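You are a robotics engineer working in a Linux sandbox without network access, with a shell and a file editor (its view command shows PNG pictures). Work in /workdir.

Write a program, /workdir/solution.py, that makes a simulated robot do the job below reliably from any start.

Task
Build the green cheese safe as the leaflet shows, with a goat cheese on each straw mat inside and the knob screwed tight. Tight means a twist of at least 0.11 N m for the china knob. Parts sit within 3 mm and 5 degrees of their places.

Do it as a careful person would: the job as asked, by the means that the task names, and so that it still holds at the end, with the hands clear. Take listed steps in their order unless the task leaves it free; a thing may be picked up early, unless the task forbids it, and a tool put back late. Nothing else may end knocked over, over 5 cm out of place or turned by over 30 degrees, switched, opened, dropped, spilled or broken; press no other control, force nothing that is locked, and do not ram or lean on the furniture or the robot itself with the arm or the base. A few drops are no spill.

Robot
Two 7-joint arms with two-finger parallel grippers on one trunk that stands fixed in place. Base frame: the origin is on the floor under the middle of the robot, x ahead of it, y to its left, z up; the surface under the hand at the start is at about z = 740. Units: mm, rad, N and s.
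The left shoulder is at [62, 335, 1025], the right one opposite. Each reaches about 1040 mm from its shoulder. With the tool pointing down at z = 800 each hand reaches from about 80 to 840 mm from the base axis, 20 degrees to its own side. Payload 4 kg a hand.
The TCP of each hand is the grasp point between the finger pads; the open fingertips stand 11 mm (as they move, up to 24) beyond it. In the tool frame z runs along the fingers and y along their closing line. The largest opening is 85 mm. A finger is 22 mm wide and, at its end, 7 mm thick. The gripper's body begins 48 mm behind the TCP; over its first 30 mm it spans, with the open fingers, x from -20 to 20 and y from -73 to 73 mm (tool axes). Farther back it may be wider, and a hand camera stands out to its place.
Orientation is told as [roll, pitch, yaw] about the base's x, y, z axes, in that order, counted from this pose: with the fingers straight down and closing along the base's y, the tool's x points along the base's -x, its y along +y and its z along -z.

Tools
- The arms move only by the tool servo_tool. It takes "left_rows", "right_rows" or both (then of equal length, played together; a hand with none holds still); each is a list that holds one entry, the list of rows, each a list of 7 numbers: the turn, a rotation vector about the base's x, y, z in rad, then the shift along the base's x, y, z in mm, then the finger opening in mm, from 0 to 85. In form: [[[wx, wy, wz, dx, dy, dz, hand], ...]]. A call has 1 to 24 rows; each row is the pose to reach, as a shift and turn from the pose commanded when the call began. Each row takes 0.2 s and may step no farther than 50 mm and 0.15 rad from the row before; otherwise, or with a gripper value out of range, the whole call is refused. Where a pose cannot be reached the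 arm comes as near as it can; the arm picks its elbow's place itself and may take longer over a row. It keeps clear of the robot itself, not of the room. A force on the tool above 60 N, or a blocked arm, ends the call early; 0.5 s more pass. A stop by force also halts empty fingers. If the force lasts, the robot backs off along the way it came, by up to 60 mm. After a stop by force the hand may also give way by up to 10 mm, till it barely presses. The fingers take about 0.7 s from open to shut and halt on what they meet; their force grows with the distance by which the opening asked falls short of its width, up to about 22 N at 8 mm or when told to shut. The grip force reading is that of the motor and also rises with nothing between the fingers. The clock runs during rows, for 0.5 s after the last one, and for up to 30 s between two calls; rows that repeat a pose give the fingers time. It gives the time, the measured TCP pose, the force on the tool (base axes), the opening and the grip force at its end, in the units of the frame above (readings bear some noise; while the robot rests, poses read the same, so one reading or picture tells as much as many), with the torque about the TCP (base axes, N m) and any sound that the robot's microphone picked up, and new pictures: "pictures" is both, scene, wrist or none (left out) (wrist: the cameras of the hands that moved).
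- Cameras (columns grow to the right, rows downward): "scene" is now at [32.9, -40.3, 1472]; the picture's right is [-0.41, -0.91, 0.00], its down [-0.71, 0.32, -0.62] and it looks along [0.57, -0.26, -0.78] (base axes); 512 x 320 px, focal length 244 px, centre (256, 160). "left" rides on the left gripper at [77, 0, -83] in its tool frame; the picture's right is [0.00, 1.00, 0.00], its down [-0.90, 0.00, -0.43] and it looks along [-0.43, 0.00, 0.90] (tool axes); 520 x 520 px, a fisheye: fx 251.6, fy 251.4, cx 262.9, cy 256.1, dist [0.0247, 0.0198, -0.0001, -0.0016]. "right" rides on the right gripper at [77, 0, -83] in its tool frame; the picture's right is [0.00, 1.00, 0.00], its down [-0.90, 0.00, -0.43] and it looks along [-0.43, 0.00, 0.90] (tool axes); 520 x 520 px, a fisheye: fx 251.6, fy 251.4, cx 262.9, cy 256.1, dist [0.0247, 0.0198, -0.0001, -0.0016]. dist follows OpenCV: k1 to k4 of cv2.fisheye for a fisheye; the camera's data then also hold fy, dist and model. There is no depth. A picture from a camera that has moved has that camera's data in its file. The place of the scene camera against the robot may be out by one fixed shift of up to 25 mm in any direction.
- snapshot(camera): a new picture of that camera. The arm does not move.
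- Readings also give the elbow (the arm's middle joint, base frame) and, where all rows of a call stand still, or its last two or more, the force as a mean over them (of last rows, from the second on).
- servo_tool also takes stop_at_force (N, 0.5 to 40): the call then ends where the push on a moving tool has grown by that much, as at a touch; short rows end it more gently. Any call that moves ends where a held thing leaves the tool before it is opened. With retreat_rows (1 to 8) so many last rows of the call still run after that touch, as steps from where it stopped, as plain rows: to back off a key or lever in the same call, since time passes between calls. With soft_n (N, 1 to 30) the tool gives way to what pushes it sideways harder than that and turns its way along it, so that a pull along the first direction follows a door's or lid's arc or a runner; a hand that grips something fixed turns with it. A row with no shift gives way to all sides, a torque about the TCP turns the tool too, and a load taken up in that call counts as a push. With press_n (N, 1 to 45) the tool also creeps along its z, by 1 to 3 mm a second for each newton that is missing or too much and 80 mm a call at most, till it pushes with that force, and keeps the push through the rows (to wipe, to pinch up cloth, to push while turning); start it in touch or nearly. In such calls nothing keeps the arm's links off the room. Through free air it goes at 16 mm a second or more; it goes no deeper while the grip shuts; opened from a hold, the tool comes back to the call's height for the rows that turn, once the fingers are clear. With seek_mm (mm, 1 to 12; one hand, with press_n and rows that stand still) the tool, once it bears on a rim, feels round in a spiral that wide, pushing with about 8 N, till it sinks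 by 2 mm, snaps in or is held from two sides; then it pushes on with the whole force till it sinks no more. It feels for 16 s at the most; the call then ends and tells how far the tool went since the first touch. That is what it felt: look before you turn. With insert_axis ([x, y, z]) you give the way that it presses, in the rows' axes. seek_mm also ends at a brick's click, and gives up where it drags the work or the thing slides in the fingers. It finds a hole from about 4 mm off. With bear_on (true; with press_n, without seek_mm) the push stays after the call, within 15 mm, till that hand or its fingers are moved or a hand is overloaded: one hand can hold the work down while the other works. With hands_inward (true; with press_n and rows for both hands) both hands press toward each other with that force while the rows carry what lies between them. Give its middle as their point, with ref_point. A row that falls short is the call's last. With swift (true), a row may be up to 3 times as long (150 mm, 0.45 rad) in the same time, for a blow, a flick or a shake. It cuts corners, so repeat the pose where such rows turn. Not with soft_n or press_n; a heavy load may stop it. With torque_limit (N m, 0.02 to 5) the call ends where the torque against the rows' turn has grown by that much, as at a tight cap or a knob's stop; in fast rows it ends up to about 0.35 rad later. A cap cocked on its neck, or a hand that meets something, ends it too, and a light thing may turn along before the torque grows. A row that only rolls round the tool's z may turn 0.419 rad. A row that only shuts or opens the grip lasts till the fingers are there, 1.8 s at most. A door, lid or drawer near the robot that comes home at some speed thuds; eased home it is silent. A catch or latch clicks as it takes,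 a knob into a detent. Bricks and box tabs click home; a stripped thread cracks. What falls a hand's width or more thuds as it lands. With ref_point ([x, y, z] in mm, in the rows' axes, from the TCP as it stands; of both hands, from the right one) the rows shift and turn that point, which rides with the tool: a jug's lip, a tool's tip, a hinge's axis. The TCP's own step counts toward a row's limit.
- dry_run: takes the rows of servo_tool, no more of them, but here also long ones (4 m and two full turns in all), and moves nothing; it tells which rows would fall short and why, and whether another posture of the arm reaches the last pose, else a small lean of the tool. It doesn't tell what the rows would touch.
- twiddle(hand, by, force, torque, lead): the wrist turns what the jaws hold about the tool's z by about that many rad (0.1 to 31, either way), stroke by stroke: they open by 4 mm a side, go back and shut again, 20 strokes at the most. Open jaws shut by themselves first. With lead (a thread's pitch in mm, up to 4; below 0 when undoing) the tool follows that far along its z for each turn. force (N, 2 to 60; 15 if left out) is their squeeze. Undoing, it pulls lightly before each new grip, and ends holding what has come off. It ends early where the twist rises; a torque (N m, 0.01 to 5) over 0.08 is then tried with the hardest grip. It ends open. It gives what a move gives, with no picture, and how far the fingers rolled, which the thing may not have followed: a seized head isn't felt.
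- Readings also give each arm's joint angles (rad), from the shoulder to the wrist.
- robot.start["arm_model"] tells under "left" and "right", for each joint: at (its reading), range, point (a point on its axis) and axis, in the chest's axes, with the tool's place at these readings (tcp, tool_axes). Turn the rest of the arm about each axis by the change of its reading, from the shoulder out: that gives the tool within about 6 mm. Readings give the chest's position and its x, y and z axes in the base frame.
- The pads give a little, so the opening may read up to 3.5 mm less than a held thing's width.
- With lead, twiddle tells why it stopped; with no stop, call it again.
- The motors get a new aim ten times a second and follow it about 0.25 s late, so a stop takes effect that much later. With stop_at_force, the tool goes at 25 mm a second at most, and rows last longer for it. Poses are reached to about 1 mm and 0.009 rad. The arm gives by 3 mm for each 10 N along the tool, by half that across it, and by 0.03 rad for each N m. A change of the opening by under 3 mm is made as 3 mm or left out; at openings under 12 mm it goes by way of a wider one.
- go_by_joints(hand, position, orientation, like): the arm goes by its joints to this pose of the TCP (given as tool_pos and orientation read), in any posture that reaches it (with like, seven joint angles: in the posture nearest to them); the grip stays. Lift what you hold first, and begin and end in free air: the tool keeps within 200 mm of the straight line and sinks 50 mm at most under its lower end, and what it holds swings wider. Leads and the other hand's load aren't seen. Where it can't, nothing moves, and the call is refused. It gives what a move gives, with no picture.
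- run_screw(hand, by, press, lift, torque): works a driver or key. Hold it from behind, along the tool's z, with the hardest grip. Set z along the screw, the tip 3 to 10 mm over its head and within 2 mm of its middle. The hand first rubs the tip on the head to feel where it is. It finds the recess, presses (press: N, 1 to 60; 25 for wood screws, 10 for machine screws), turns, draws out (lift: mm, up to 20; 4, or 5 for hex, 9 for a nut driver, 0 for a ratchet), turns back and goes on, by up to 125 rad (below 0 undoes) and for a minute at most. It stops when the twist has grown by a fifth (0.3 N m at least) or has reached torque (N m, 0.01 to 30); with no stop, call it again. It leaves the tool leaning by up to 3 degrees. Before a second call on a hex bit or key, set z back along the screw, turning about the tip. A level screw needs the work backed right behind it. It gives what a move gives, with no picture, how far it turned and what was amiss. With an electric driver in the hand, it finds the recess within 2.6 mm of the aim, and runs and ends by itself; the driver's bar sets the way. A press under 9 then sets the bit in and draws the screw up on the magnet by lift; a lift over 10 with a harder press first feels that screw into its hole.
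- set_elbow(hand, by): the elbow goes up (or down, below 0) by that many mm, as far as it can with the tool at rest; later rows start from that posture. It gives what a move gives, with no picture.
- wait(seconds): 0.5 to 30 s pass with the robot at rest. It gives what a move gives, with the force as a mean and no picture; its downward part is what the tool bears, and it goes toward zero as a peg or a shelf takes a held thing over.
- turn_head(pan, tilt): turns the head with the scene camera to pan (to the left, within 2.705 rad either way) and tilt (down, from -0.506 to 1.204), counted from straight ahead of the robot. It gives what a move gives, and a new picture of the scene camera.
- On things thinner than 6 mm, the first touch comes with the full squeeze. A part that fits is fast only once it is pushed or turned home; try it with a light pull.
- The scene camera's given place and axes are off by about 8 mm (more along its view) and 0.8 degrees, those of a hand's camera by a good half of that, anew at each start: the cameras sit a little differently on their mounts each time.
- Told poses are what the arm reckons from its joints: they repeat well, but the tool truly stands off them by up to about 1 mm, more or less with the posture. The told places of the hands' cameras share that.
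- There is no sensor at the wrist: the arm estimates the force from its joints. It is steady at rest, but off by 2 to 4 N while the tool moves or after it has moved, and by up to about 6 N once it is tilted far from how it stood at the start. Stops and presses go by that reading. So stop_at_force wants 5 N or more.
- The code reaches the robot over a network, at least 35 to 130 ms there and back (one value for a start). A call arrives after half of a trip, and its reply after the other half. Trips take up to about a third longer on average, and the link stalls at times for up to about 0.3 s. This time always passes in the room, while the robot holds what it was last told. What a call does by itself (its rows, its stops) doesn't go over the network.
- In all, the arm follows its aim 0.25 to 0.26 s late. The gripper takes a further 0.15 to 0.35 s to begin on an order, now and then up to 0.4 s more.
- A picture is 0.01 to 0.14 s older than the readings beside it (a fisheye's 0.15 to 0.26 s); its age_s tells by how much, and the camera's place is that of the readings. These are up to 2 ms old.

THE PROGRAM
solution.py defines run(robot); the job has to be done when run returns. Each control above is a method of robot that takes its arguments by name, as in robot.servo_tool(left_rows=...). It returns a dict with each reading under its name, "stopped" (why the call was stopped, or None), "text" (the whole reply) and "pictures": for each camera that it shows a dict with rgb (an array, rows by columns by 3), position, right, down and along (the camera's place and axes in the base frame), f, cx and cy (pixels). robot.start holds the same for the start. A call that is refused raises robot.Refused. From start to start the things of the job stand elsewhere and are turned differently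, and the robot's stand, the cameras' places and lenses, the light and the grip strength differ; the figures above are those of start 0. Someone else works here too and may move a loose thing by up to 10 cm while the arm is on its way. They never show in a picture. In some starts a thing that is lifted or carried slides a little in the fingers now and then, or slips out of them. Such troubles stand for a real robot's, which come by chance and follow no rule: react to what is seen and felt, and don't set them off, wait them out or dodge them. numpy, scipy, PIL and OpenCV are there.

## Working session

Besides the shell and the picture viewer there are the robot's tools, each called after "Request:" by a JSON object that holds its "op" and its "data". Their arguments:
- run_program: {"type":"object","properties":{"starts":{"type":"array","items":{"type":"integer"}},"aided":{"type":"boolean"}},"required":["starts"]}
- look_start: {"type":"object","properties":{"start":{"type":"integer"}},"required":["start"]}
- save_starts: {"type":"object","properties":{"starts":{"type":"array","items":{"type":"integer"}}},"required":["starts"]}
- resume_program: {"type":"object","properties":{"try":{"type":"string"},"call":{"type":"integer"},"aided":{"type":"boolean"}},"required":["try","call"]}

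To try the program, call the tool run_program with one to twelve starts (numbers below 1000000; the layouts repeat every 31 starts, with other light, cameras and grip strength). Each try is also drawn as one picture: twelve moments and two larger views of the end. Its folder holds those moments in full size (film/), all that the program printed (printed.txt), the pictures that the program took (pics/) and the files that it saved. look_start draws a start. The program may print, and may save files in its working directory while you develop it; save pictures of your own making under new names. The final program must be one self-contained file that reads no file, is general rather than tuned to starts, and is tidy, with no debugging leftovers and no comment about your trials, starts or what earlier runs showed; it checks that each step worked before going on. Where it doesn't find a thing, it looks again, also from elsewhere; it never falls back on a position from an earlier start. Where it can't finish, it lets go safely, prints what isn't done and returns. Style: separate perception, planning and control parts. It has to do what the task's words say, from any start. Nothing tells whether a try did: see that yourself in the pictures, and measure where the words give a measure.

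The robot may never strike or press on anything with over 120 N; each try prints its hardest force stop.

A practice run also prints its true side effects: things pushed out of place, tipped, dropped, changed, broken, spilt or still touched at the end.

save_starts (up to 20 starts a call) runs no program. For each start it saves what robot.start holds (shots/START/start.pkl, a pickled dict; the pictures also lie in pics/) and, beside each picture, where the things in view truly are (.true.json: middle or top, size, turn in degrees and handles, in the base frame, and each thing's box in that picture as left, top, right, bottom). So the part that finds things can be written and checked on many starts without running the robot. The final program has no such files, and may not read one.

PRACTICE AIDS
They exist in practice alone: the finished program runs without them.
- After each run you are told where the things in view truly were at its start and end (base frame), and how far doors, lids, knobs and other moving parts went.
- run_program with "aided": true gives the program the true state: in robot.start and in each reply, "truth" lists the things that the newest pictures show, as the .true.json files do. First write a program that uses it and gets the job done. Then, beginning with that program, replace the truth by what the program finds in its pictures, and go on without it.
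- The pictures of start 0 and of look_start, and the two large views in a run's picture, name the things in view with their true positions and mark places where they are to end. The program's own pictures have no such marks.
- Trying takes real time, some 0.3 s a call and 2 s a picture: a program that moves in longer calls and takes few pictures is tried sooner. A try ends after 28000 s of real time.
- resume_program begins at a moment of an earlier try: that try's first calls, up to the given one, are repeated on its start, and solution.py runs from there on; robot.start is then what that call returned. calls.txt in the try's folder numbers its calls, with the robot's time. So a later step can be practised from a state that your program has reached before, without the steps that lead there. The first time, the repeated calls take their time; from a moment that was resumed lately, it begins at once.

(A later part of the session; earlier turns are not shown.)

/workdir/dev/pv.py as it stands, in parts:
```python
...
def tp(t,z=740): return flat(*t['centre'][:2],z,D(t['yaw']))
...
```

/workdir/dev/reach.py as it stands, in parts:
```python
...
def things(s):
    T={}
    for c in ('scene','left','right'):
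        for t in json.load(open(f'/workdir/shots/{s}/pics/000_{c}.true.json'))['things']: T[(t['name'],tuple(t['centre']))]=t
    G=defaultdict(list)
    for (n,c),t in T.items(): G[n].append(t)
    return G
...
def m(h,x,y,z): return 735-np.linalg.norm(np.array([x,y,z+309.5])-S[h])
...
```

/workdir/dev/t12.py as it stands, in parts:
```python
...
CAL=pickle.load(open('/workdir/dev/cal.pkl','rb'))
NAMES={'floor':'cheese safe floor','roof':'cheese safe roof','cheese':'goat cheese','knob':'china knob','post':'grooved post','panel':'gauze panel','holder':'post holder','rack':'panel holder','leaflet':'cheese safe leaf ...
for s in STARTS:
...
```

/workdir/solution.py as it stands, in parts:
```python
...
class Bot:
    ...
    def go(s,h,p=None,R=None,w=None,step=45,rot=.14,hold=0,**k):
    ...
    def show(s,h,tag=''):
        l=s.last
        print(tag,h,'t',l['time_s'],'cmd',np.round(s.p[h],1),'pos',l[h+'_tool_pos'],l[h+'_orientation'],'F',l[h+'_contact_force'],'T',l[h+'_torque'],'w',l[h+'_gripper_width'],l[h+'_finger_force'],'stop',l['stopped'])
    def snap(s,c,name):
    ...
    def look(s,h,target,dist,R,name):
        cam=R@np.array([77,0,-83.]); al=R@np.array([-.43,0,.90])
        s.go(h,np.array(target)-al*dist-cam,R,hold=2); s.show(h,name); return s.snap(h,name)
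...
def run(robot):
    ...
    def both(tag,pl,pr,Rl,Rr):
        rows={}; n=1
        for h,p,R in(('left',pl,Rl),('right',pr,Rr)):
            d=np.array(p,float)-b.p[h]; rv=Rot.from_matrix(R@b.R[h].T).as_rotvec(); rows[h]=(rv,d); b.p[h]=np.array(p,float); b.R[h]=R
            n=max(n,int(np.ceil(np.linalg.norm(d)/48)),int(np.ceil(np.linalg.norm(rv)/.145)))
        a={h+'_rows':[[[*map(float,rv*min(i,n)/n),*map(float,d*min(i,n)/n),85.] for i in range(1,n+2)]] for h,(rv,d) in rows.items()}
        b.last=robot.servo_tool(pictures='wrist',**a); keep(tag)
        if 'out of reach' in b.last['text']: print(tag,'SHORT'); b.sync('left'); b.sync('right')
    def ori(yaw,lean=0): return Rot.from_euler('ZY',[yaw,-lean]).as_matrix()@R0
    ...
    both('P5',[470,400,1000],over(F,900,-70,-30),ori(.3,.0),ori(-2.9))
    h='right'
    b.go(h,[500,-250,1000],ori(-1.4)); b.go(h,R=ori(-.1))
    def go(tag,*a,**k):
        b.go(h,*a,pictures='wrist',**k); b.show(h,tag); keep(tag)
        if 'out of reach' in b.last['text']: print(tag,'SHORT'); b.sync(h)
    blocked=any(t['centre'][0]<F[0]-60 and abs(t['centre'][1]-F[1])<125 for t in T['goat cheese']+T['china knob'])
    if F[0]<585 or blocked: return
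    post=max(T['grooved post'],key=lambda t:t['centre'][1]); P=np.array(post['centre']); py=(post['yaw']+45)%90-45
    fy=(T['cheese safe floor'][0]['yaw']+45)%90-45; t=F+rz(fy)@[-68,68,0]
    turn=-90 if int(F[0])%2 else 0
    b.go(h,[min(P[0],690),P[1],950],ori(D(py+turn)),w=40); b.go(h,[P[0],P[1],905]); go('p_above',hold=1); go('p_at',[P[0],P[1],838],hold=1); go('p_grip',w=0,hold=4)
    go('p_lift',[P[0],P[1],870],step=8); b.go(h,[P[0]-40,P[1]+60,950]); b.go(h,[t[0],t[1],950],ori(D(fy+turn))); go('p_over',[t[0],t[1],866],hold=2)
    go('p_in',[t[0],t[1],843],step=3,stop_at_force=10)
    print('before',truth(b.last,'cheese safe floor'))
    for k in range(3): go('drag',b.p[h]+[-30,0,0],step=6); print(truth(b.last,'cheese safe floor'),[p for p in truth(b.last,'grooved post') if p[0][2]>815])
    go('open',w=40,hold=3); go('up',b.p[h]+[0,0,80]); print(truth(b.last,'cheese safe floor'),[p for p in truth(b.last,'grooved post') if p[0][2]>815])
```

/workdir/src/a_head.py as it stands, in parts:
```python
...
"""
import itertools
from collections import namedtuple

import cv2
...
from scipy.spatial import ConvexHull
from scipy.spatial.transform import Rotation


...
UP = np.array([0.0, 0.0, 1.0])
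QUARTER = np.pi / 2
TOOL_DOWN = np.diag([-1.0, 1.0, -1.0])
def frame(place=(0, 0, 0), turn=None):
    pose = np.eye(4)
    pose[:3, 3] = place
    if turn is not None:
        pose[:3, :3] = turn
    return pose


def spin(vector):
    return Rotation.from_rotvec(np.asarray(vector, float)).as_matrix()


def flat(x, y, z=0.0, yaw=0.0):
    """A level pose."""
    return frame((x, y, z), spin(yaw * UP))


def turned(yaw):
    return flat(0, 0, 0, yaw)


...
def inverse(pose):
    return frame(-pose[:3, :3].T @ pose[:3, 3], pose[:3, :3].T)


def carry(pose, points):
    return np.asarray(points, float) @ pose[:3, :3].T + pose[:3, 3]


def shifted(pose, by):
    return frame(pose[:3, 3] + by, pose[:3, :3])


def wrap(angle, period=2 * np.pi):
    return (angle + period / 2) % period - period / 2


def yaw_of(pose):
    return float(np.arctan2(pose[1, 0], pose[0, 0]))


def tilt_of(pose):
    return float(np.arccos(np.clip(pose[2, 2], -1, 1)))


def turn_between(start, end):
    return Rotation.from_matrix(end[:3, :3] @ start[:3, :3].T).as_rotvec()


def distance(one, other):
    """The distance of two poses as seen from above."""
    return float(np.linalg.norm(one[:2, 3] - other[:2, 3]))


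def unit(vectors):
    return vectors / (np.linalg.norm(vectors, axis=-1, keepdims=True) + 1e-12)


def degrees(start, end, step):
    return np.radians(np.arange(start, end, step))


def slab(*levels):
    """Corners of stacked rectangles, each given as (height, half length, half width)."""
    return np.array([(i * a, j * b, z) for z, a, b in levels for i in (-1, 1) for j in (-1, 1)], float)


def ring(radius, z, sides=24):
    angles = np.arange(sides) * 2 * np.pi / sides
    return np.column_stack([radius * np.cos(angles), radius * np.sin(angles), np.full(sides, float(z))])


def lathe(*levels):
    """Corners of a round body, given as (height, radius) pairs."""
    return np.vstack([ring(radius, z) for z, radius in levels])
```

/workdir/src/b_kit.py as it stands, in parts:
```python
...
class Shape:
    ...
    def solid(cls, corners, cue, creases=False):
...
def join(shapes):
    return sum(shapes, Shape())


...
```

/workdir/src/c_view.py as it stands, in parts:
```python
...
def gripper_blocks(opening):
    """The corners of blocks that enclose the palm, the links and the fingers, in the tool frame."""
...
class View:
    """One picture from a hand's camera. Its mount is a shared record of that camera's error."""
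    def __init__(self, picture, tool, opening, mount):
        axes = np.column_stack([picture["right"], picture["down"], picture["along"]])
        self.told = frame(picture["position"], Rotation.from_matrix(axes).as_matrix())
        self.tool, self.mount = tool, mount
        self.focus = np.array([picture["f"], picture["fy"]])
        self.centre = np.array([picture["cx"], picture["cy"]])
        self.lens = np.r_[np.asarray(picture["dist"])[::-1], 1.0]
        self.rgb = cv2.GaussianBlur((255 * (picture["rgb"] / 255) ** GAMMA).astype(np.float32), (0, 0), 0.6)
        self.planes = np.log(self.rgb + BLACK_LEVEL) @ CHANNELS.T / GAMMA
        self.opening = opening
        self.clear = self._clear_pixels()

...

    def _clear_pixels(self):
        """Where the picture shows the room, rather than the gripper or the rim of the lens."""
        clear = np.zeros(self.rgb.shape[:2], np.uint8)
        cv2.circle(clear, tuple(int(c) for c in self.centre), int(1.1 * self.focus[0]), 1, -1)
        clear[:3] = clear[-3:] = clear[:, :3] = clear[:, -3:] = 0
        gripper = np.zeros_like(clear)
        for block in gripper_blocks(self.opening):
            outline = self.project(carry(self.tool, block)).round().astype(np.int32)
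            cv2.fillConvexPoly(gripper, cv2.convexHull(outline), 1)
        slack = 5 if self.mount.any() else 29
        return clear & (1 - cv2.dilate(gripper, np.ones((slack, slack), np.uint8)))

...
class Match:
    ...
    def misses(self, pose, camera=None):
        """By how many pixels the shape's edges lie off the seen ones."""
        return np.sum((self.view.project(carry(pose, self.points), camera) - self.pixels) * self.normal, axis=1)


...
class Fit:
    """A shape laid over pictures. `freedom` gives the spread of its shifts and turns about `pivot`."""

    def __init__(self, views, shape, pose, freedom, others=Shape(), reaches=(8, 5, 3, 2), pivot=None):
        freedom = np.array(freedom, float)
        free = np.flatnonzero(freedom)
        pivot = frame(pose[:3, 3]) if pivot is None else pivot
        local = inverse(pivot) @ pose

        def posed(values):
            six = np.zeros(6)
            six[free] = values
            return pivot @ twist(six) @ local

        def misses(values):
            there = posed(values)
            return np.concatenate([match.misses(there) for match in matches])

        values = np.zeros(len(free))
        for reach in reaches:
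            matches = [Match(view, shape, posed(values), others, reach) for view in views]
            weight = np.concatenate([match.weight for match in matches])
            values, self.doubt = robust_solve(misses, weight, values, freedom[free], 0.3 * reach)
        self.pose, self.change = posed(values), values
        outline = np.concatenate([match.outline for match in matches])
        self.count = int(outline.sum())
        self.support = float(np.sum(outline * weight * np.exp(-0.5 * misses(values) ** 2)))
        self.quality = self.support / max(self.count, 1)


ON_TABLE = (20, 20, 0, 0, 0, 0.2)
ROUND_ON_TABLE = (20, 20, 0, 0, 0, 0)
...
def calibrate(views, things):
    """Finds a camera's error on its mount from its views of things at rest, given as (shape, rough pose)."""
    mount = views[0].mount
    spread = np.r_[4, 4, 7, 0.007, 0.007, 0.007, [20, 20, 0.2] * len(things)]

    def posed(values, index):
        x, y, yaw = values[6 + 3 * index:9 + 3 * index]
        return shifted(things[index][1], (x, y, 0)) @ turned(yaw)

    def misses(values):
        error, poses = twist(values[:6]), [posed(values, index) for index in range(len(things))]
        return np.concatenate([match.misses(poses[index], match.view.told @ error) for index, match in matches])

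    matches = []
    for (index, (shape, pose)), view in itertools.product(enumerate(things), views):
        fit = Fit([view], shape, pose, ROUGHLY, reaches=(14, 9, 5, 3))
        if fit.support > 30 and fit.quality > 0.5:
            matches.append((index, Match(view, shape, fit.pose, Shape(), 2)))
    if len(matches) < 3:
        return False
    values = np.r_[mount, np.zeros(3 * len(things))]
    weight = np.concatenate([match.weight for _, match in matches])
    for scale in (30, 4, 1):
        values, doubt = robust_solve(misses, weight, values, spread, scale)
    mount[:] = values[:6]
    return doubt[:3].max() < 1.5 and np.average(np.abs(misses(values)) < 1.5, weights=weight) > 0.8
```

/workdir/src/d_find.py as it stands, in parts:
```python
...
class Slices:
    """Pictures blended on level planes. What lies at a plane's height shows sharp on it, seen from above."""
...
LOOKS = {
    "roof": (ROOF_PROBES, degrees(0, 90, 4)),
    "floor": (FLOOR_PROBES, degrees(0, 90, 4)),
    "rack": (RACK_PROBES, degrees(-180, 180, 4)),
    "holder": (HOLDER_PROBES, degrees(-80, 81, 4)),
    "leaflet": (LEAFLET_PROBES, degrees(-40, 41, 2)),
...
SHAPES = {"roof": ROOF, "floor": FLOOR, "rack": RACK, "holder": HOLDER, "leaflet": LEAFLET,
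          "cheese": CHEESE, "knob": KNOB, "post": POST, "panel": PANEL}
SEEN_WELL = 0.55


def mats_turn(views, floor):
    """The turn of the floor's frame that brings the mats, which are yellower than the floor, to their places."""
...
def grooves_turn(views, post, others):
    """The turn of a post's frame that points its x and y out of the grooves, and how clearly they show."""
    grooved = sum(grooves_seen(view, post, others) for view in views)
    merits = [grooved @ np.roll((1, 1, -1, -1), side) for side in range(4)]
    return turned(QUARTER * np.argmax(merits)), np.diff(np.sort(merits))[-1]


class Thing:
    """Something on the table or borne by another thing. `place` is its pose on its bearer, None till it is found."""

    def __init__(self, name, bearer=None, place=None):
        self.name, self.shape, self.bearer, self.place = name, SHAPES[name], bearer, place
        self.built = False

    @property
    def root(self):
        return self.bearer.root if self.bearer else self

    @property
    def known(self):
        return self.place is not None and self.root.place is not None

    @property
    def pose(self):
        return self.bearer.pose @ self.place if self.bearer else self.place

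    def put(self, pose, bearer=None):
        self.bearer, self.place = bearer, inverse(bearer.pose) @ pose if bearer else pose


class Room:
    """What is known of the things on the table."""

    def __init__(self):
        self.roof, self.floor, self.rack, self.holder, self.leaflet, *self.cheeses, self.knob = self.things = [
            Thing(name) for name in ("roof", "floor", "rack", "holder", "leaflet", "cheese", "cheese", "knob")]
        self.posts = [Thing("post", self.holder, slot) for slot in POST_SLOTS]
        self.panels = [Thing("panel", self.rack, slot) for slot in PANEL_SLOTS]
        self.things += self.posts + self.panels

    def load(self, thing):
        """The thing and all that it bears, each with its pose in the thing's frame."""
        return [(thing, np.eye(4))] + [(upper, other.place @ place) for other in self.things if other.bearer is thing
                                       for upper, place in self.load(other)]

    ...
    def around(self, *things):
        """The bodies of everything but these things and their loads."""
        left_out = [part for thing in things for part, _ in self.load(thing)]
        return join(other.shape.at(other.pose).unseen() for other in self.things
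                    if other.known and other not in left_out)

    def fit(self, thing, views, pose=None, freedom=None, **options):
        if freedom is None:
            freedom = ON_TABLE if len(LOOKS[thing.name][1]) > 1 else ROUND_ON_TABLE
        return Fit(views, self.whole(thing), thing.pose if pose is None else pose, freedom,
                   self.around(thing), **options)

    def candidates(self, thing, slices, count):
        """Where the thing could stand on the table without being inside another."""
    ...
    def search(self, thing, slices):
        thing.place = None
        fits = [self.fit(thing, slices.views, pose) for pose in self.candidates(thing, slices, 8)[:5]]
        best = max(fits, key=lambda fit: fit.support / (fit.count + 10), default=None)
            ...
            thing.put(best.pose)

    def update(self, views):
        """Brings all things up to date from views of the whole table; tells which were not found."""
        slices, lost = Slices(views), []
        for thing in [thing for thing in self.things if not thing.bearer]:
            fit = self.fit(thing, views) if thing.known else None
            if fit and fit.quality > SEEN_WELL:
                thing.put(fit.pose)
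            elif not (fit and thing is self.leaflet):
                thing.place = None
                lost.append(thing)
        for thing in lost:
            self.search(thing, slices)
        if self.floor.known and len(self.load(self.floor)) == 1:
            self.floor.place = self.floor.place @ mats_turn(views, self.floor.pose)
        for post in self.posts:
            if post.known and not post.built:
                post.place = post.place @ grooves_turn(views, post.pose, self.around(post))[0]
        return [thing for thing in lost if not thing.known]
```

```bash
cd /workdir; cat dev/t10.py; python3 - <<'E'
import pickle,numpy as np
np.set_printoptions(precision=2,suppress=True,linewidth=200)
for s in range(31):
    r=pickle.load(open(f'/workdir/shots/{s}/start.pkl','rb'))
    print(s,*[f"{np.round(r[h+'_tool_pos'])} {r[h+'_orientation'][2]:.1f} {np.array(r[h+'_joint angles'])}" for h in('left','right')])
print(r['arm_model']['right'])
E
```

```text
from pv import *
import time
CAL=pickle.load(open('/workdir/dev/cal.pkl','rb'))
for s in STARTS:
    L=load(s); G=truths(L); Ld=dict(L); t0=time.time()
    M={h:np.zeros(6) for h in('left','right')}
    V=[mkview(Ld[t],h,M[h]) for t in 'ACB' for h in M]
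    S=Slices(V); out=[]
    def rep(name,pr,yaws,n):
        sp=S.spots(pr,yaws,n); T=np.array([np.array(t['centre'][:2])-([96,0] if 'leaf' in name else 0) for t in G.get(name,[])]).reshape(-1,2)
        d=[np.linalg.norm(T-p[:2,3],axis=1).min() if len(T) else 99 for p,_ in sp]
        out.append(name.split()[-1]+' '+' '.join(('%.2f(%d)'%(p[1],e) if e<20 else '[%.2f]'%p[1]) for p,e in zip(sp,d))); return sp
    rep('cheese safe roof',ROOF_PROBES,degrees(0,90,4),2); rep('cheese safe floor',plate_probes(28),degrees(0,90,4),3)
    V=[mkview(Ld[t],h,CAL[s,h] if (s,h)!=(45,'right') else M[h]) for t in 'ACB' for h in M]; S=Slices(V)
    rep('goat cheese',CHEESE_PROBES,[0.],4); rep('china knob',KNOB_PROBES,[0.],3)
    rep('post holder',[p for y in POST_SLOTS for p in post_probes(y)],degrees(-60,61,4),2)
    rep('panel holder',[p for y in PANEL_SLOTS for p in panel_probes(y)],degrees(-90,90,4),2)
    rep('cheese safe leaflet',LEAFLET_PROBES,degrees(-30,31,2),3)
    print(s,'%.1fs'%(time.time()-t0),' | '.join(out))
0 [458.  38. 989.] -0.0 [ 0.42  0.51 -0.35  1.4   0.18  1.26  2.37] [ 423. -342. 1096.] -0.0 [ 2.06 -0.64  1.34  1.59  0.63  1.69  2.46]
1 [ 414.  200. 1074.] 0.0 [-0.08  0.2  -0.53  1.58  0.1   1.39  2.69] [ 512. -181. 1034.] -0.0 [-0.16  0.53 -0.81  1.35  0.38  1.42  2.51]
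2 [ 444.  121. 1049.] 0.0 [ 0.13  0.36 -0.54  1.46  0.19  1.37  2.47] [ 462. -285. 1090.] 0.0 [-0.71  0.52 -1.36  1.44  0.51  1.58  2.53]
3 [545. 311. 991.] 0.0 [-0.42  0.58 -0.78  1.42  0.41  1.31  2.76] [ 426. -175. 1089.] -0.0 [-0.29  0.33 -0.97  1.47  0.27  1.48  2.47]
4 [ 489.  238. 1025.] 0.0 [-0.52  0.64 -1.27  1.5   0.61  1.46  2.37] [ 505. -199. 1028.] 0.0 [-0.27  0.54 -0.92  1.41  0.43  1.4   2.49]
5 [487. 240. 997.] 0.0 [-0.21  0.41 -0.6   1.58  0.24  1.22  2.71] [ 432. -157. 1080.] 0.0 [-0.12  0.33 -0.78  1.46  0.23  1.45  2.48]
6 [ 435.  148. 1094.] 0.0 [ 0.15  0.28 -0.41  1.4   0.11  1.48  2.59] [ 472. -271. 1012.] 0.0 [-0.64  0.6  -1.28  1.6   0.58  1.39  2.44]
7 [ 515.  174. 1018.] 0.0 [-0.08  0.52 -0.69  1.37  0.33  1.36  2.54] [ 470. -274. 1023.] 0.0 [-0.65  0.58 -1.29  1.58  0.56  1.41  2.46]
8 [ 487.  241. 1060.] 0.0 [-0.5   0.57 -1.22  1.42  0.53  1.52  2.45] [ 305. -576. 1085.] 0.0 [-0.71  0.09  0.09  1.64 -0.01  1.41 -2.34]
9 [ 520.  157. 1036.] 0.0 [-0.04  0.54 -0.69  1.29  0.34  1.43  2.51] [ 487. -242. 1046.] 0.0 [-0.48  0.53 -1.13  1.46  0.48  1.45  2.49]
10 [ 437.  144. 1046.] 0.0 [ 0.15  0.31 -0.42  1.52  0.13  1.34  2.56] [ 481. -253. 1038.] 0.0 [-0.56  0.58 -1.24  1.5   0.55  1.45  2.45]
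11 [ 501.  211. 1003.] 0.0 [-0.42  0.68 -1.23  1.49  0.65  1.42  2.31] [ 443. -122. 1052.] -0.0 [ 0.07  0.38 -0.62  1.45  0.22  1.39  2.44]
12 [ 502.  210. 1037.] 0.0 [-0.11  0.43 -0.57  1.42  0.23  1.36  2.67] [ 369. -686. 1043.] 0.0 [-0.68  0.4   0.28  1.37 -0.11  1.38 -2.19]
13 [ 500.  213. 1013.] 0.0 [-0.2   0.47 -0.72  1.48  0.31  1.31  2.6 ] [ 515. -172. 1007.] 0.0 [-0.1   0.55 -0.72  1.4   0.36  1.34  2.51]
14 [ 426.  174. 1094.] 0.0 [-0.35  0.37 -1.08  1.45  0.32  1.51  2.42] [ 490. -235. 1001.] 0.0 [-0.43  0.56 -1.04  1.55  0.49  1.32  2.48]
15 [ 448.  108. 1063.] 0.0 [ 0.19  0.37 -0.48  1.39  0.17  1.42  2.47] [ 443. -314. 1067.] 0.0 [-0.87  0.61 -1.56  1.56  0.61  1.57  2.46]
16 [ 424.  180. 1088.] 0.0 [ 0.07  0.22 -0.41  1.49  0.09  1.45  2.66] [ 500. -213. 1052.] 0.0 [-0.32  0.51 -0.96  1.38  0.41  1.46  2.52]
17 [ 428.  169. 1083.] 0.0 [-0.24  0.33 -0.9   1.47  0.26  1.46  2.47] [ 467. -278. 1051.] -0.0 [-0.7   0.62 -1.42  1.52  0.61  1.52  2.41]
18 [ 440.  133. 1055.] 0.0 [ 0.1   0.34 -0.53  1.47  0.17  1.38  2.5 ] [ 500. -214. 1028.] -0.0 [-0.38  0.58 -1.08  1.44  0.51  1.42  2.43]
19 [ 511.  184. 1024.] 0.0 [-0.14  0.52 -0.74  1.38  0.35  1.37  2.54] [ 490. -236.  992.] -0.0 [-0.42  0.56 -1.02  1.57  0.49  1.29  2.48]
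20 [ 516.  169. 1011.] 0.0 [-0.08  0.54 -0.7   1.38  0.35  1.35  2.52] [ 488. -239. 1012.] 0.0 [-0.45  0.54 -1.05  1.53  0.48  1.35  2.49]
21 [ 496.  222. 1036.] 0.0 [-0.3   0.48 -0.86  1.44  0.36  1.39  2.57] [ 496. -223. 1050.] 0.0 [-0.38  0.52 -1.03  1.41  0.45  1.46  2.5 ]
22 [ 443.  123. 1048.] 0.0 [ 0.12  0.36 -0.53  1.46  0.18  1.37  2.48] [ 453. -301. 1056.] -0.0 [-0.81  0.62 -1.51  1.56  0.62  1.54  2.43]
23 [ 431.  161. 1060.] 0.0 [-0.05  0.3  -0.64  1.52  0.18  1.38  2.53] [ 470. -274. 1015.] 0.0 [-0.68  0.69 -1.44  1.6   0.69  1.46  2.33]
24 [ 442.  127. 1086.] 0.0 [ 0.12  0.34 -0.53  1.37  0.17  1.48  2.5 ] [ 496. -222. 1036.] -0.0 [-0.41  0.56 -1.1   1.44  0.5   1.44  2.45]
25 [ 512.  182. 1047.] 0.0 [-0.1   0.5  -0.7   1.32  0.31  1.43  2.56] [ 494. -227. 1021.] 0.0 [-0.4   0.55 -1.03  1.49  0.47  1.38  2.48]
26 [ 455.   70. 1074.] 0.0 [ 0.37  0.41 -0.34  1.27  0.14  1.48  2.45] [ 444. -314. 1047.] 0.0 [-0.86  0.66 -1.58  1.61  0.66  1.54  2.4 ]
27 [ 444.  122. 1091.] 0.0 [ 0.17  0.34 -0.47  1.35  0.15  1.5   2.51] [ 386. -673. 1031.] 0.0 [-0.59  0.41  0.34  1.4  -0.14  1.35 -2.21]
28 [ 475.  262. 1017.] 0.0 [-0.52  0.49 -1.04  1.58  0.43  1.33  2.57] [ 505. -201. 1040.] 0.0 [-0.25  0.52 -0.89  1.38  0.4   1.42  2.51]
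29 [ 503.  207. 1056.] 0.0 [-0.12  0.43 -0.6   1.36  0.24  1.43  2.66] [ 495. -224.  996.] -0.0 [-0.4   0.58 -1.05  1.53  0.52  1.32  2.43]
30 [ 420.  188. 1068.] 0.0 [-0.1   0.24 -0.61  1.56  0.14  1.38  2.62] [ 432. -621. 1050.] -0.0 [-0.35  0.42  0.5   1.36 -0.2   1.42 -2.3 ]
{'at': [-0.34488, 0.41818, 0.5037, 1.35595, -0.19984, 1.42052, -2.30034], 'range': [[-3.05433, 3.05433], [-2.19911, 2.19911], [-3.05433, 3.05433], [0.03491, 2.53073], [-3.05433, 3.05433], [-2.04204, 2.04204], [-3.05433, 3.05433]], 'point': [[60.0, -330.0, -128.4], [58.2, -335.1, 0.0], [136.4, -369.9, 192.2], [221.4, -394.5, 383.2], [363.0, -543.9, 350.2], [432.9, -622.0, 334.0], [432.7, -621.4, 166.6]], 'axis': [[0.0, 0.0, 1.0], [0.3381, 0.9411, 0.0], [-0.3822, 0.1373, -0.9138], [0.7112, 0.6751, -0.196], [-0.6579, 0.7375, 0.1526], [0.7462, 0.6657, 0.0001], [0.0019, -0.0023, 1.0]], 'slides': [False, False, False, False, False, False, False], 'tcp': [432.4, -621.1, 24.5], 'tool_axes': [[-1.0, 0.0011, 0.0019], [0.0011, 1.0, 0.0023], [-0.0019, 0.0023, -1.0]]}
```

```bash
cd /workdir; python3 - <<'E'
p='src/a_head.py'; s=open(p).read()
s=s.replace("import itertools\nfrom collections import namedtuple\n","import functools\nimport itertools\nfrom collections import namedtuple\n")
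s=s.replace("import Rotation\n","import Rotation, Slerp\n")
s=s.replace('''def wrap(angle''','''def raised(pose, by):
    return shifted(pose, by * UP)


def levelled(pose, z):
    return flat(*pose[:2, 3], z, yaw_of(pose))


def tool_pose(x, y, z, yaw=0.0, lean=0.0):
    """A tool that points down, but for a lean about the fingers' closing line."""
    return frame((x, y, z), spin(yaw * UP) @ spin((0, -lean, 0)) @ TOOL_DOWN)


def wrap(angle''')
open(p,'w').write(s)

p='src/c_view.py'; s=open(p).read()
s=s.replace("self.clear = self._clear_pixels()","self.clear = self.clear_pixels()").replace("def _clear_pixels","def clear_pixels")
s=s.replace("    mount[:] = values[:6]\n","    mount[:] = values[:6]\n    for view in views:\n        view.clear = view.clear_pixels()\n    note('calibrate', len(matches), values[:6], doubt[:3], np.average(np.abs(misses(values)) < 1.5, weights=weight))  #DEV\n")
open(p,'w').write(s)

p='src/d_find.py'; s=open(p).read()
a=s.index('class Thing'); b=s.index('class Room')
s=s[:a]+'''class Body:
    """Something that stands by itself or is borne by another. `place` is its pose on its bearer, None if unknown."""

    def __init__(self, name, bearer=None, place=None):
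        self.name, self.bearer, self.place = name, bearer, place

    @property
    def root(self):
        return self.bearer.root if self.bearer else self

    @property
    def known(self):
        return self.place is not None and self.root.place is not None

    @property
    def pose(self):
        return self.bearer.pose @ self.place if self.bearer else self.place

    def put(self, pose, bearer=None):
        self.bearer, self.place = bearer, inverse(bearer.pose) @ pose if bearer else pose


class Thing(Body):
    def __init__(self, name, bearer=None, place=None):
        super().__init__(name, bearer, place)
        self.shape, self.built = SHAPES[name], False


'''+s[b:]
a=s.index('    def update(self, views)')
s=s[:a]+'''    def find_plates(self, views):
        """The roof and the floor as (shape, rough pose), found without trusting the cameras' mounts."""
        slices, plates = Slices(views), []
        for plate in (self.roof, self.floor):
            plate.put(next(iter(self.candidates(plate, slices, 8)), None))
            plates += [(plate.shape, plate.pose)] * plate.known
        return plates

    def update(self, views):
        """Brings all things up to date from views of the whole table; tells which were not found."""
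        slices, lost = Slices(views), []
        for thing in [thing for thing in self.things if not thing.bearer]:
            fit = self.fit(thing, views) if thing.known else None
            note("update", thing.name, fit and (fit.quality, fit.count, fit.change))  #DEV
            if fit and fit.quality > SEEN_WELL:
                thing.put(fit.pose)
            elif not (fit and thing is self.leaflet):
                thing.place = None
                lost.append(thing)
        for thing in lost:
            self.search(thing, slices)
        if self.floor.known and len(self.load(self.floor)) == 1:
            self.floor.place = self.floor.place @ mats_turn(views, self.floor.pose)
        for post in self.posts:
            if post.known and post.bearer is self.holder:
                turn, clearness = grooves_turn(views, post.pose, self.around(post))
                note("grooves", yaw_of(turn), clearness)  #DEV
                post.place = post.place @ turn if clearness > 1 else post.place
        self.front = min([self.front] + [corners[:, 0].min() for _, corners in self.around().solids])
        return [thing for thing in lost if not thing.known]

    def sight(self, thing, view):
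        """Brings a thing up to date from one near view; gives its pose as that view has it, or None."""
        base = thing.root
        fit = self.fit(base, [view], freedom=NEAR_ROUND if base.name in ROUND else NEAR, reaches=NEAR_REACHES)
        note("sight", base.name, fit.quality, fit.count, fit.change, fit.doubt)  #DEV
        if fit.quality < SEEN_WELL or fit.support < 8:
            return None
        seen = fit.pose @ inverse(base.pose) @ thing.pose
        base.put(levelled(fit.pose, TABLE))
        return seen

    def settle(self, thing, view, seen, freedom):
        """Measures where a thing sits on its bearer, given the bearer's pose in the view; tells if it shows."""
        fit = self.fit(thing, [view], seen @ thing.place, freedom)
        note("settle", thing.name, fit.quality, fit.count, fit.change, fit.doubt)  #DEV
        if fit.quality > SEEN_WELL:
            thing.place = levelled(inverse(seen) @ fit.pose, thing.place[2, 3])
        return fit.quality > SEEN_WELL

    def sight_held(self, thing, view):
        """Measures how a thing lies in the fingers; tells if it shows there."""
        closing = view.tool[:3, 1]
        pivot = frame(view.tool[:3, 3], np.column_stack([unit(np.cross(closing, UP)), closing, UP]))
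        fit = self.fit(thing, [view], freedom=IN_HAND[thing.name], reaches=NEAR_REACHES, pivot=pivot)
        note("held", thing.name, fit.quality, fit.count, fit.change, fit.doubt)  #DEV
        if fit.quality > SEEN_WELL:
            thing.put(fit.pose, thing.bearer)
        return fit.quality > SEEN_WELL
'''
s=s.replace("        self.things += self.posts + self.panels\n","        self.things += self.posts + self.panels\n        self.front = np.inf\n")
s=s.replace("freedom = ON_TABLE if len(LOOKS[thing.name][1]) > 1 else ROUND_ON_TABLE","freedom = ROUND_ON_TABLE if thing.name in ROUND else ON_TABLE")
s=s.replace("SEEN_WELL = 0.55\n",'''ROUND = ("cheese", "knob")
SEEN_WELL = 0.52

# How far a thing may lie off its expected pose in a near view: on the table, and between the fingers.
NEAR, NEAR_ROUND, NEAR_REACHES = (10, 10, 0.7, 0.002, 0.002, 0.1), (10, 10, 0.5, 0, 0, 0), (16, 9, 5, 3, 2)
IN_HAND = {
    "cheese": (4, 0.7, 1.0, 0, 0.01, 0),
    "post": (3, 0.7, 1.5, 0.003, 0.05, 0.005),
    "panel": (3, 0.7, 1.5, 0.003, 0.05, 0.005),
    "roof": (3, 0.7, 1.5, 0.005, 0.05, 0.05),
    "knob": (3, 0.7, 1.0, 0, 0.01, 0),
}
''')
open(p,'w').write(s)
E
cat > src/e_plan.py <<'E'
# =====================================================================================
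# Planning
# =====================================================================================

# How each kind of part is handled. height: of the grip on it; opening: before and after the grip;
# width: between the fingers; hover: its height over its place before it goes in; rise: the hand's height over
# the grip for a look; period: the least turn that leaves it the same; yaws, leans: the grips that are tried.
Hold = namedtuple("Hold", "height opening width hover rise period yaws leans")
HOLDS = {
    "cheese": Hold(27, 68, 49.3, 15, 45, np.pi / 12, degrees(0, 360, 15), np.radians([0, 12, 24, 35, -12, -24, -35])),
    "post": Hold(85, 38, 26, 20, 62, 2 * np.pi, degrees(0, 360, 90), degrees(-21, 22, 7)),
    "panel": Hold(94, 22, 6, 120, 45, np.pi, degrees(0, 360, 180), degrees(-15, 16, 5)),
    "roof": Hold(51, 54, 34, 21, 45, QUARTER, degrees(0, 360, 15), degrees(-10, 11, 5)),
    "knob": Hold(32, 52, 32.6, 22, 45, np.pi / 12, degrees(0, 360, 15), degrees(-30, 31, 10)),
}
Move = namedtuple("Move", "cost hand thing grip place")

SHOULDER = np.array([62.0, 335.0, 1025.0])
ARM_REACH, WRIST_BACK = 727.0, 309.5
ROLL_LEAST, ROLL_MOST, ROLL_SEAM = -0.15, 5.1, -0.67
CRUISE_HEIGHT = 930.0


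class Arm:
    """What an arm can reach. Its roll is the tool's yaw, counted inward from the way in which the arm points."""

    def __init__(self, side):
        self.side, self.shoulder = side, SHOULDER * (1, side, 1)

    def wrist(self, tool):
        return tool[:3, 3] - WRIST_BACK * tool[:3, 2] - self.shoulder

    def heading(self, tool):
        """The tool's yaw, unwound as the wrist has it, and the roll."""
        x, y, _ = self.wrist(tool)
        bearing, yaw = np.arctan2(y, x), np.arctan2(-tool[0, 1], tool[1, 1])
        roll = (self.side * (yaw - bearing) - ROLL_SEAM) % (2 * np.pi) + ROLL_SEAM
        return bearing + self.side * roll, roll

    def slack(self, tool):
        """By how much the pose lies within reach."""
        in_range = ROLL_LEAST < self.heading(tool)[1] < ROLL_MOST
        return ARM_REACH - np.linalg.norm(self.wrist(tool)) if in_range else -np.inf

    def ceiling(self, tool):
        """The greatest height to which the tool could be raised."""
        x, y, z = self.wrist(tool)
        return tool[2, 3] - z + np.sqrt(max(ARM_REACH ** 2 - x * x - y * y, 0))


def skin(corners, spacing):
    """Points all over a convex solid."""
    hull = ConvexHull(corners)
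    points = [hull.points[hull.vertices]]
    for triangle in hull.points[hull.simplices]:
        count = int(np.linalg.norm(triangle - np.roll(triangle, 1, axis=0), axis=1).max() / spacing) + 1
        shares = [(i, j, count - i - j) for i in range(count + 1) for j in range(count + 1 - i)]
        points.append(shares @ triangle / count)
    points = np.vstack(points)
    _, firsts = np.unique(np.round(points / spacing), axis=0, return_index=True)
    return points[np.union1d(firsts, np.arange(len(hull.vertices)))]


@functools.lru_cache(None)
def gripper_skin(*openings):
    """The gripper at these openings, with its camera and the wrist, in the tool frame."""
    blocks = [slab((-130, 42.5, 26), (-70, 42.5, 26)) + (67.5, 0, 0), lathe((-300, 48), (-90, 48))]
    return np.vstack([skin(block, 11) for block in blocks]
                     + [skin(block, 6) for opening in openings for block in gripper_blocks(opening)])


@functools.lru_cache(None)
def part_skin(name):
    return np.vstack([skin(corners, 7) for _, corners in SHAPES[name].solids])


class Relief:
    """The heights of bodies on the table, as a map."""
    CORNER, CELL, SIZE = np.array([200.0, -800.0]), 2.0, (450, 800)

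    def __init__(self, shape):
        heights = np.full(self.SIZE, TABLE, np.float32)
        for planes, corners in shape.solids:
            (x0, y0), (x1, y1) = self.cells(corners.min(axis=0)), self.cells(corners.max(axis=0)) + 1
            places = np.moveaxis(np.mgrid[x0:x1, y0:y1], 0, -1) * self.CELL + self.CORNER
            upward = np.where(np.abs(planes[:, 2]) < 1e-6, 1e-6, planes[:, 2])
            levels = -(places @ planes[:, :2].T + planes[:, 3]) / upward
            top, bottom = levels[..., upward > 0].min(axis=-1), levels[..., upward < 0].max(axis=-1)
            heights[x0:x1, y0:y1] = np.maximum(heights[x0:x1, y0:y1], np.where(top >= bottom, top, TABLE))
        self.maps = {0: heights}

    def cells(self, points):
        return np.clip(np.round((points[..., :2] - self.CORNER) / self.CELL).astype(int), 0, np.array(self.SIZE) - 1)

    def depth(self, points, margin):
        """How far the points would have to rise to be over all that lies within the margin beside them."""
        if margin not in self.maps:
            disc = cv2.getStructuringElement(cv2.MORPH_ELLIPSE, (2 * int(margin / self.CELL) + 1,) * 2)
            self.maps[margin] = cv2.dilate(self.maps[0], disc)
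        cells = self.cells(points)
        return float(np.max(self.maps[margin][cells[:, 0], cells[:, 1]] - points[:, 2]))


def paced(poses, step, turn=0.14):
    """Even steps along a chain of poses, none longer than a step or a turn."""
    places, turns = np.array(poses)[:, :3, 3], Rotation.from_matrix(np.array(poses)[:, :3, :3])
    lengths = np.maximum(np.linalg.norm(np.diff(places, axis=0), axis=1) / step,
                         (turns[1:] * turns[:-1].inv()).magnitude() / turn)
    along = np.r_[0, np.cumsum(lengths + 1e-6)]
    stops = np.linspace(0, along[-1], int(np.ceil(along[-1])) + 1)[1:]
    places = np.column_stack([np.interp(stops, along, values) for values in places.T])
    return [frame(*pair) for pair in zip(places, Slerp(along, turns)(stops).as_matrix())]


def sweep(arm, start, end, bow, haste):
    """A close chain of poses from start to end, bowed aside, and turning early (haste under 1) or late."""
    first, last = arm.heading(start)[0], arm.heading(end)[0]
    count = 2 + int(max((distance(start, end) + 2 * np.linalg.norm(bow)) / 12, abs(last - first) / 0.1))
    shares = np.linspace(0, 1, count)
    turning = np.clip(shares / haste, 0, 1) if haste < 1 else np.clip(1 - (1 - shares) * haste, 0, 1)
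    leans = Slerp([0, 1], Rotation.from_matrix([spin(-first * UP) @ start[:3, :3], spin(-last * UP) @ end[:3, :3]]))
    turns = Rotation.from_rotvec(np.outer(first + (last - first) * turning, UP)) * leans(turning)
    places = (np.outer(1 - shares, start[:3, 3]) + np.outer(shares, end[:3, 3])
              + np.outer(4 * shares * (1 - shares), (*bow, 0)))
    return [frame(*pair) for pair in zip(places, turns.as_matrix())]


def overpass(arm, chain, body, relief, margin, cruise):
    """The chain at heights at which the body clears the relief, or None where that is out of reach."""
    heights, ceilings = np.array([(pose[2, 3], arm.ceiling(pose)) for pose in chain]).T
    needs = heights + margin + [relief.depth(carry(pose, body), margin) for pose in chain]
    needs = np.max([needs, np.r_[needs[1:], 0], np.r_[0, needs[:-1]]], axis=0)
    if (needs > ceilings).any() or not all(np.isfinite(arm.slack(pose)) for pose in chain[len(chain) // 4:]):
        return None
    wanted = np.maximum(needs, np.r_[heights[0], np.full(len(chain) - 2, cruise), heights[-1]])
    wanted = np.minimum(np.maximum.accumulate(wanted), np.maximum.accumulate(wanted[::-1])[::-1])
    steps = np.arange(len(chain))
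    wanted = np.max(wanted - 12 * np.abs(steps - steps[:, None]), axis=1)
    return [raised(pose, by) for pose, by in zip(chain, np.minimum(wanted, ceilings) - heights)]


def route(arm, start, end, body, relief, cruise=0.0):
    """Three legs of poses from start to end: straight up, over all that is in the way, straight down; or None."""
    bows = [np.zeros(2)] + [way[:2] for reach in (50, 110) for way in ring(reach, 0, 8)]
    for margin, (bow, haste) in itertools.product((14, 8), itertools.product(bows, (1, 0.5, 2))):
        chain = overpass(arm, sweep(arm, start, end, bow, haste), body, relief, margin, cruise)
        if chain:
            return [[start, chain[0]], chain, [chain[-1], end]]
    return None


def stances(arm, name, pose, relief, lift, upright=False):
    """The grips, as (yaw, lean), by which the arm can hold a part at a pose and lift it; each with cost and yaw."""
    hold, found = HOLDS[name], {}
    body = gripper_skin(hold.opening, hold.width)
    for yaw, lean in itertools.product(hold.yaws, [0.0] if upright else hold.leans):
        tool = pose @ tool_pose(0, 0, hold.height, yaw, lean)
        slack = arm.slack(raised(tool, lift))
        if slack > 0:
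            points = carry(tool, body)
            crowding = next((cost for margin, cost in ((12, 0), (6, 1.5), (2, 5))
                             if relief.depth(points, margin) < -2), None)
            if crowding is not None:
                heading, roll = arm.heading(tool)
                awkwardness = 0.3 * abs(roll - 0.8) + 14 * abs(lean) + 0.1 * max(0, 20 - slack)
                found[yaw, lean] = (crowding + awkwardness, heading)
    return found


class Planner:
    """Chooses hands, grips and ways. `can_follow(hand, legs)` asks the robot whether a way is within reach."""

    def __init__(self, room, hands, can_follow):
        self.room, self.hands, self.can_follow = room, hands, can_follow

    def relief(self, *left_out):
        return Relief(self.room.around(*left_out, *self.hands))

    def way(self, hand, end, opening):
        """The legs by which a hand gets from where it is to a pose, with what it holds."""
        body = gripper_skin(hand.aim, opening)
        if hand.thing:
            body = np.vstack([body, carry(hand.thing.place, part_skin(hand.thing.name))])
        return route(hand.arm, hand.pose, end, body, self.relief(), 0.0 if hand.thing else CRUISE_HEIGHT)

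    def choices(self, thing, place, upright):
        """The best move of each hand and lean that takes the thing to the place, as far as its two ends go."""
        hold, relief, best = HOLDS[thing.name], self.relief(thing), {}
        for hand in self.hands:
            picks = stances(hand.arm, thing.name, thing.pose, relief, hold.rise, upright)
            lift = max(hold.rise, hold.hover)
            drops = stances(hand.arm, thing.name, place, relief, lift, upright) if picks else {}
            now = hand.arm.heading(hand.pose)[0]
            for ((yaw, lean), (first, turn)), ((last_yaw, last_lean), (last, last_turn)) in itertools.product(
                    picks.items(), drops.items()):
                if lean == last_lean and abs(wrap(last_yaw - yaw, hold.period)) < 1e-3:
                    cost = first + last + 0.4 * abs(turn - now) + 0.8 * abs(last_turn - turn)
                    key = (hand, lean, round(last_turn))
                    if key not in best or cost < best[key].cost:
                        best[key] = Move(cost, hand, thing, tool_pose(0, 0, hold.height, yaw, lean),
                                         place @ turned(last_yaw - yaw))
        return list(best.values())

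    def carrying(self, move):
        """The legs of a move from the grip to the part's place, or None."""
        hold, thing = HOLDS[move.thing.name], move.thing
        body = np.vstack([gripper_skin(hold.width), carry(inverse(move.grip), part_skin(thing.name))])
        start, end = thing.pose @ move.grip, move.place @ move.grip
        legs = route(move.hand.arm, start, raised(end, hold.hover), body, self.relief(thing))
        return legs and legs + [[raised(end, hold.hover), end]]

    def move(self, things, place, upright=False):
        """The cheapest move that takes one of the things to the place, or None."""
        moves = [move for thing in things for move in self.choices(thing, place, upright)]
        for move in sorted(moves, key=lambda move: move.cost)[:20]:
            hold, grip = HOLDS[move.thing.name], move.thing.pose @ move.grip
            above = raised(grip, hold.rise)
            carrying = self.carrying(move)
            fetching = carrying and self.way(move.hand, above, hold.opening)
            if fetching and self.can_follow(move.hand, fetching + [[above, grip]] + carrying):
                return move
        return None

    def free_spots(self, thing, near):
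        """Places on the table, among the things on it, where the thing could be set down; the nearest first."""
        relief = self.relief(thing)
        corners = np.vstack([corners for _, corners in self.room.around(*self.hands).solids])
        (_, right, _), (back, left, _) = corners.min(axis=0), corners.max(axis=0)
        spots = [flat(x, y, TABLE) for x in np.arange(self.room.front + 30, min(back, 750), 25)
                 for y in np.arange(right + 50, left - 30, 25)]
        spots = [spot for spot in spots if relief.depth(carry(spot, part_skin(thing.name)), 24) <= 0]
        return sorted(spots, key=lambda spot: distance(spot, near))

    def relay(self, thing, place, upright=False):
        """A move to a spot on the table from which a new grip, of either hand, takes the thing to the place."""
        before = thing.bearer, thing.place
        for spot in self.free_spots(thing, place)[:80]:
            thing.put(spot)
            onward = [move for move in self.choices(thing, place, upright) if move.cost < 9]
            onward = any(self.carrying(move) for move in sorted(onward, key=lambda move: move.cost)[:3])
            thing.bearer, thing.place = before
            move = onward and self.move([thing], spot)
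            if move:
                return move
        return None

    def placing(self, hand, place):
        """The best of the turns of a place that are the same for the held part, or None if none is in reach."""
        thing, relief, options = hand.thing, self.relief(), []
        hold, now = HOLDS[thing.name], hand.arm.heading(hand.pose)[0]
        for turn in np.arange(0, 2 * np.pi - 1e-3, hold.period):
            tool = place @ turned(turn) @ inverse(thing.place)
            points = carry(tool, gripper_skin(hold.opening, hold.width))
            if hand.arm.slack(raised(tool, hold.hover)) > -4 and relief.depth(points, 2) < 0:
                crowding = sum(relief.depth(points, margin) > -2 for margin in (6, 12))
                options.append((2 * crowding + abs(hand.arm.heading(tool)[0] - now), turn))
        return next((place @ turned(turn) for _, turn in sorted(options) if self.way(
            hand, raised(place @ turned(turn), hold.hover) @ inverse(thing.place), hand.aim)), None)

    def shortfall(self, floor):
        """By how much the farthest place of a post or panel lies out of reach for an upright grip."""
        arm = min(self.hands, key=lambda hand: np.linalg.norm(hand.arm.wrist(self.room.holder.pose))).arm
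        tools = [floor @ place @ tool_pose(0, 0, HOLDS[name].height + max(HOLDS[name].hover, HOLDS[name].rise))
                 for name, places in (("post", POST_PLACES), ("panel", PANEL_PLACES)) for place in places]
        return max(0.0, max(np.linalg.norm(arm.wrist(tool)) for tool in tools) - ARM_REACH + 10)

    def pull(self):
        """The shift along one of its sides that brings the floor best within reach, without meeting anything."""
        floor, relief = self.room.floor.pose, self.relief(self.room.floor)
        options = [(self.shortfall(floor), np.zeros(3))]
        for side in range(4):
            for length in range(10, 140, 5):
                shift = length * (floor @ turned(side * QUARTER))[:3, 0]
                points = carry(shifted(floor, shift), part_skin("floor"))
                if relief.depth(points, 6) > 0.5 or points[:, 0].min() < self.room.front - 25:
                    break
                options.append((self.shortfall(shifted(floor, shift)) + 0.1 * length, shift))
        return min(options, key=lambda option: option[0])[1]


E
cat > src/f_ctrl.py <<'E'
# =====================================================================================
# Control
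# =====================================================================================

WIDE_OPEN = 85.0
CALL_ROWS = 22
EMPTY_STEP, LOADED_STEP, SLOW_STEP = 45.0, 28.0, 5.0
USUAL_JOINTS = [-0.5, 0.44, -0.74, 1.54, 0.3, 1.28, 2.71]


class Hitch(Exception):
    """A step did not go as planned; it may be tried again after a new look."""


class Hand(Body):
    """A gripper with its camera. `aim` is the opening last asked of it, `thing` what it holds."""

    def __init__(self, name, side):
        super().__init__(name)
        self.arm, self.mount = Arm(side), np.zeros(6)
        self.aim, self.thing = WIDE_OPEN, None
        self.opening = self.squeeze = self.joints = None

    def read(self, reply):
        turn = Rotation.from_euler("xyz", reply[f"{self.name}_orientation"]).as_matrix()
        self.place = frame(reply[f"{self.name}_tool_pos"], turn @ TOOL_DOWN)
        self.opening, self.squeeze = reply[f"{self.name}_gripper_width"], reply[f"{self.name}_finger_force"]
        self.joints = reply[f"{self.name}_joint angles"]

    def station(self, x, y, z, yaw=0.0, lean=0.0):
        """A pose given for the left hand, mirrored for the right one."""
        return tool_pose(x, self.arm.side * y, z, self.arm.side * yaw, lean)

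    def rows(self, poses):
        rows, last = [], np.zeros(3)
        for pose in poses:
            turn = turn_between(self.pose, pose)
            if turn @ last < -1:
                turn *= 1 - 2 * np.pi / np.linalg.norm(turn)
            rows.append([*map(float, turn), *map(float, pose[:3, 3] - self.pose[:3, 3]), float(self.aim)])
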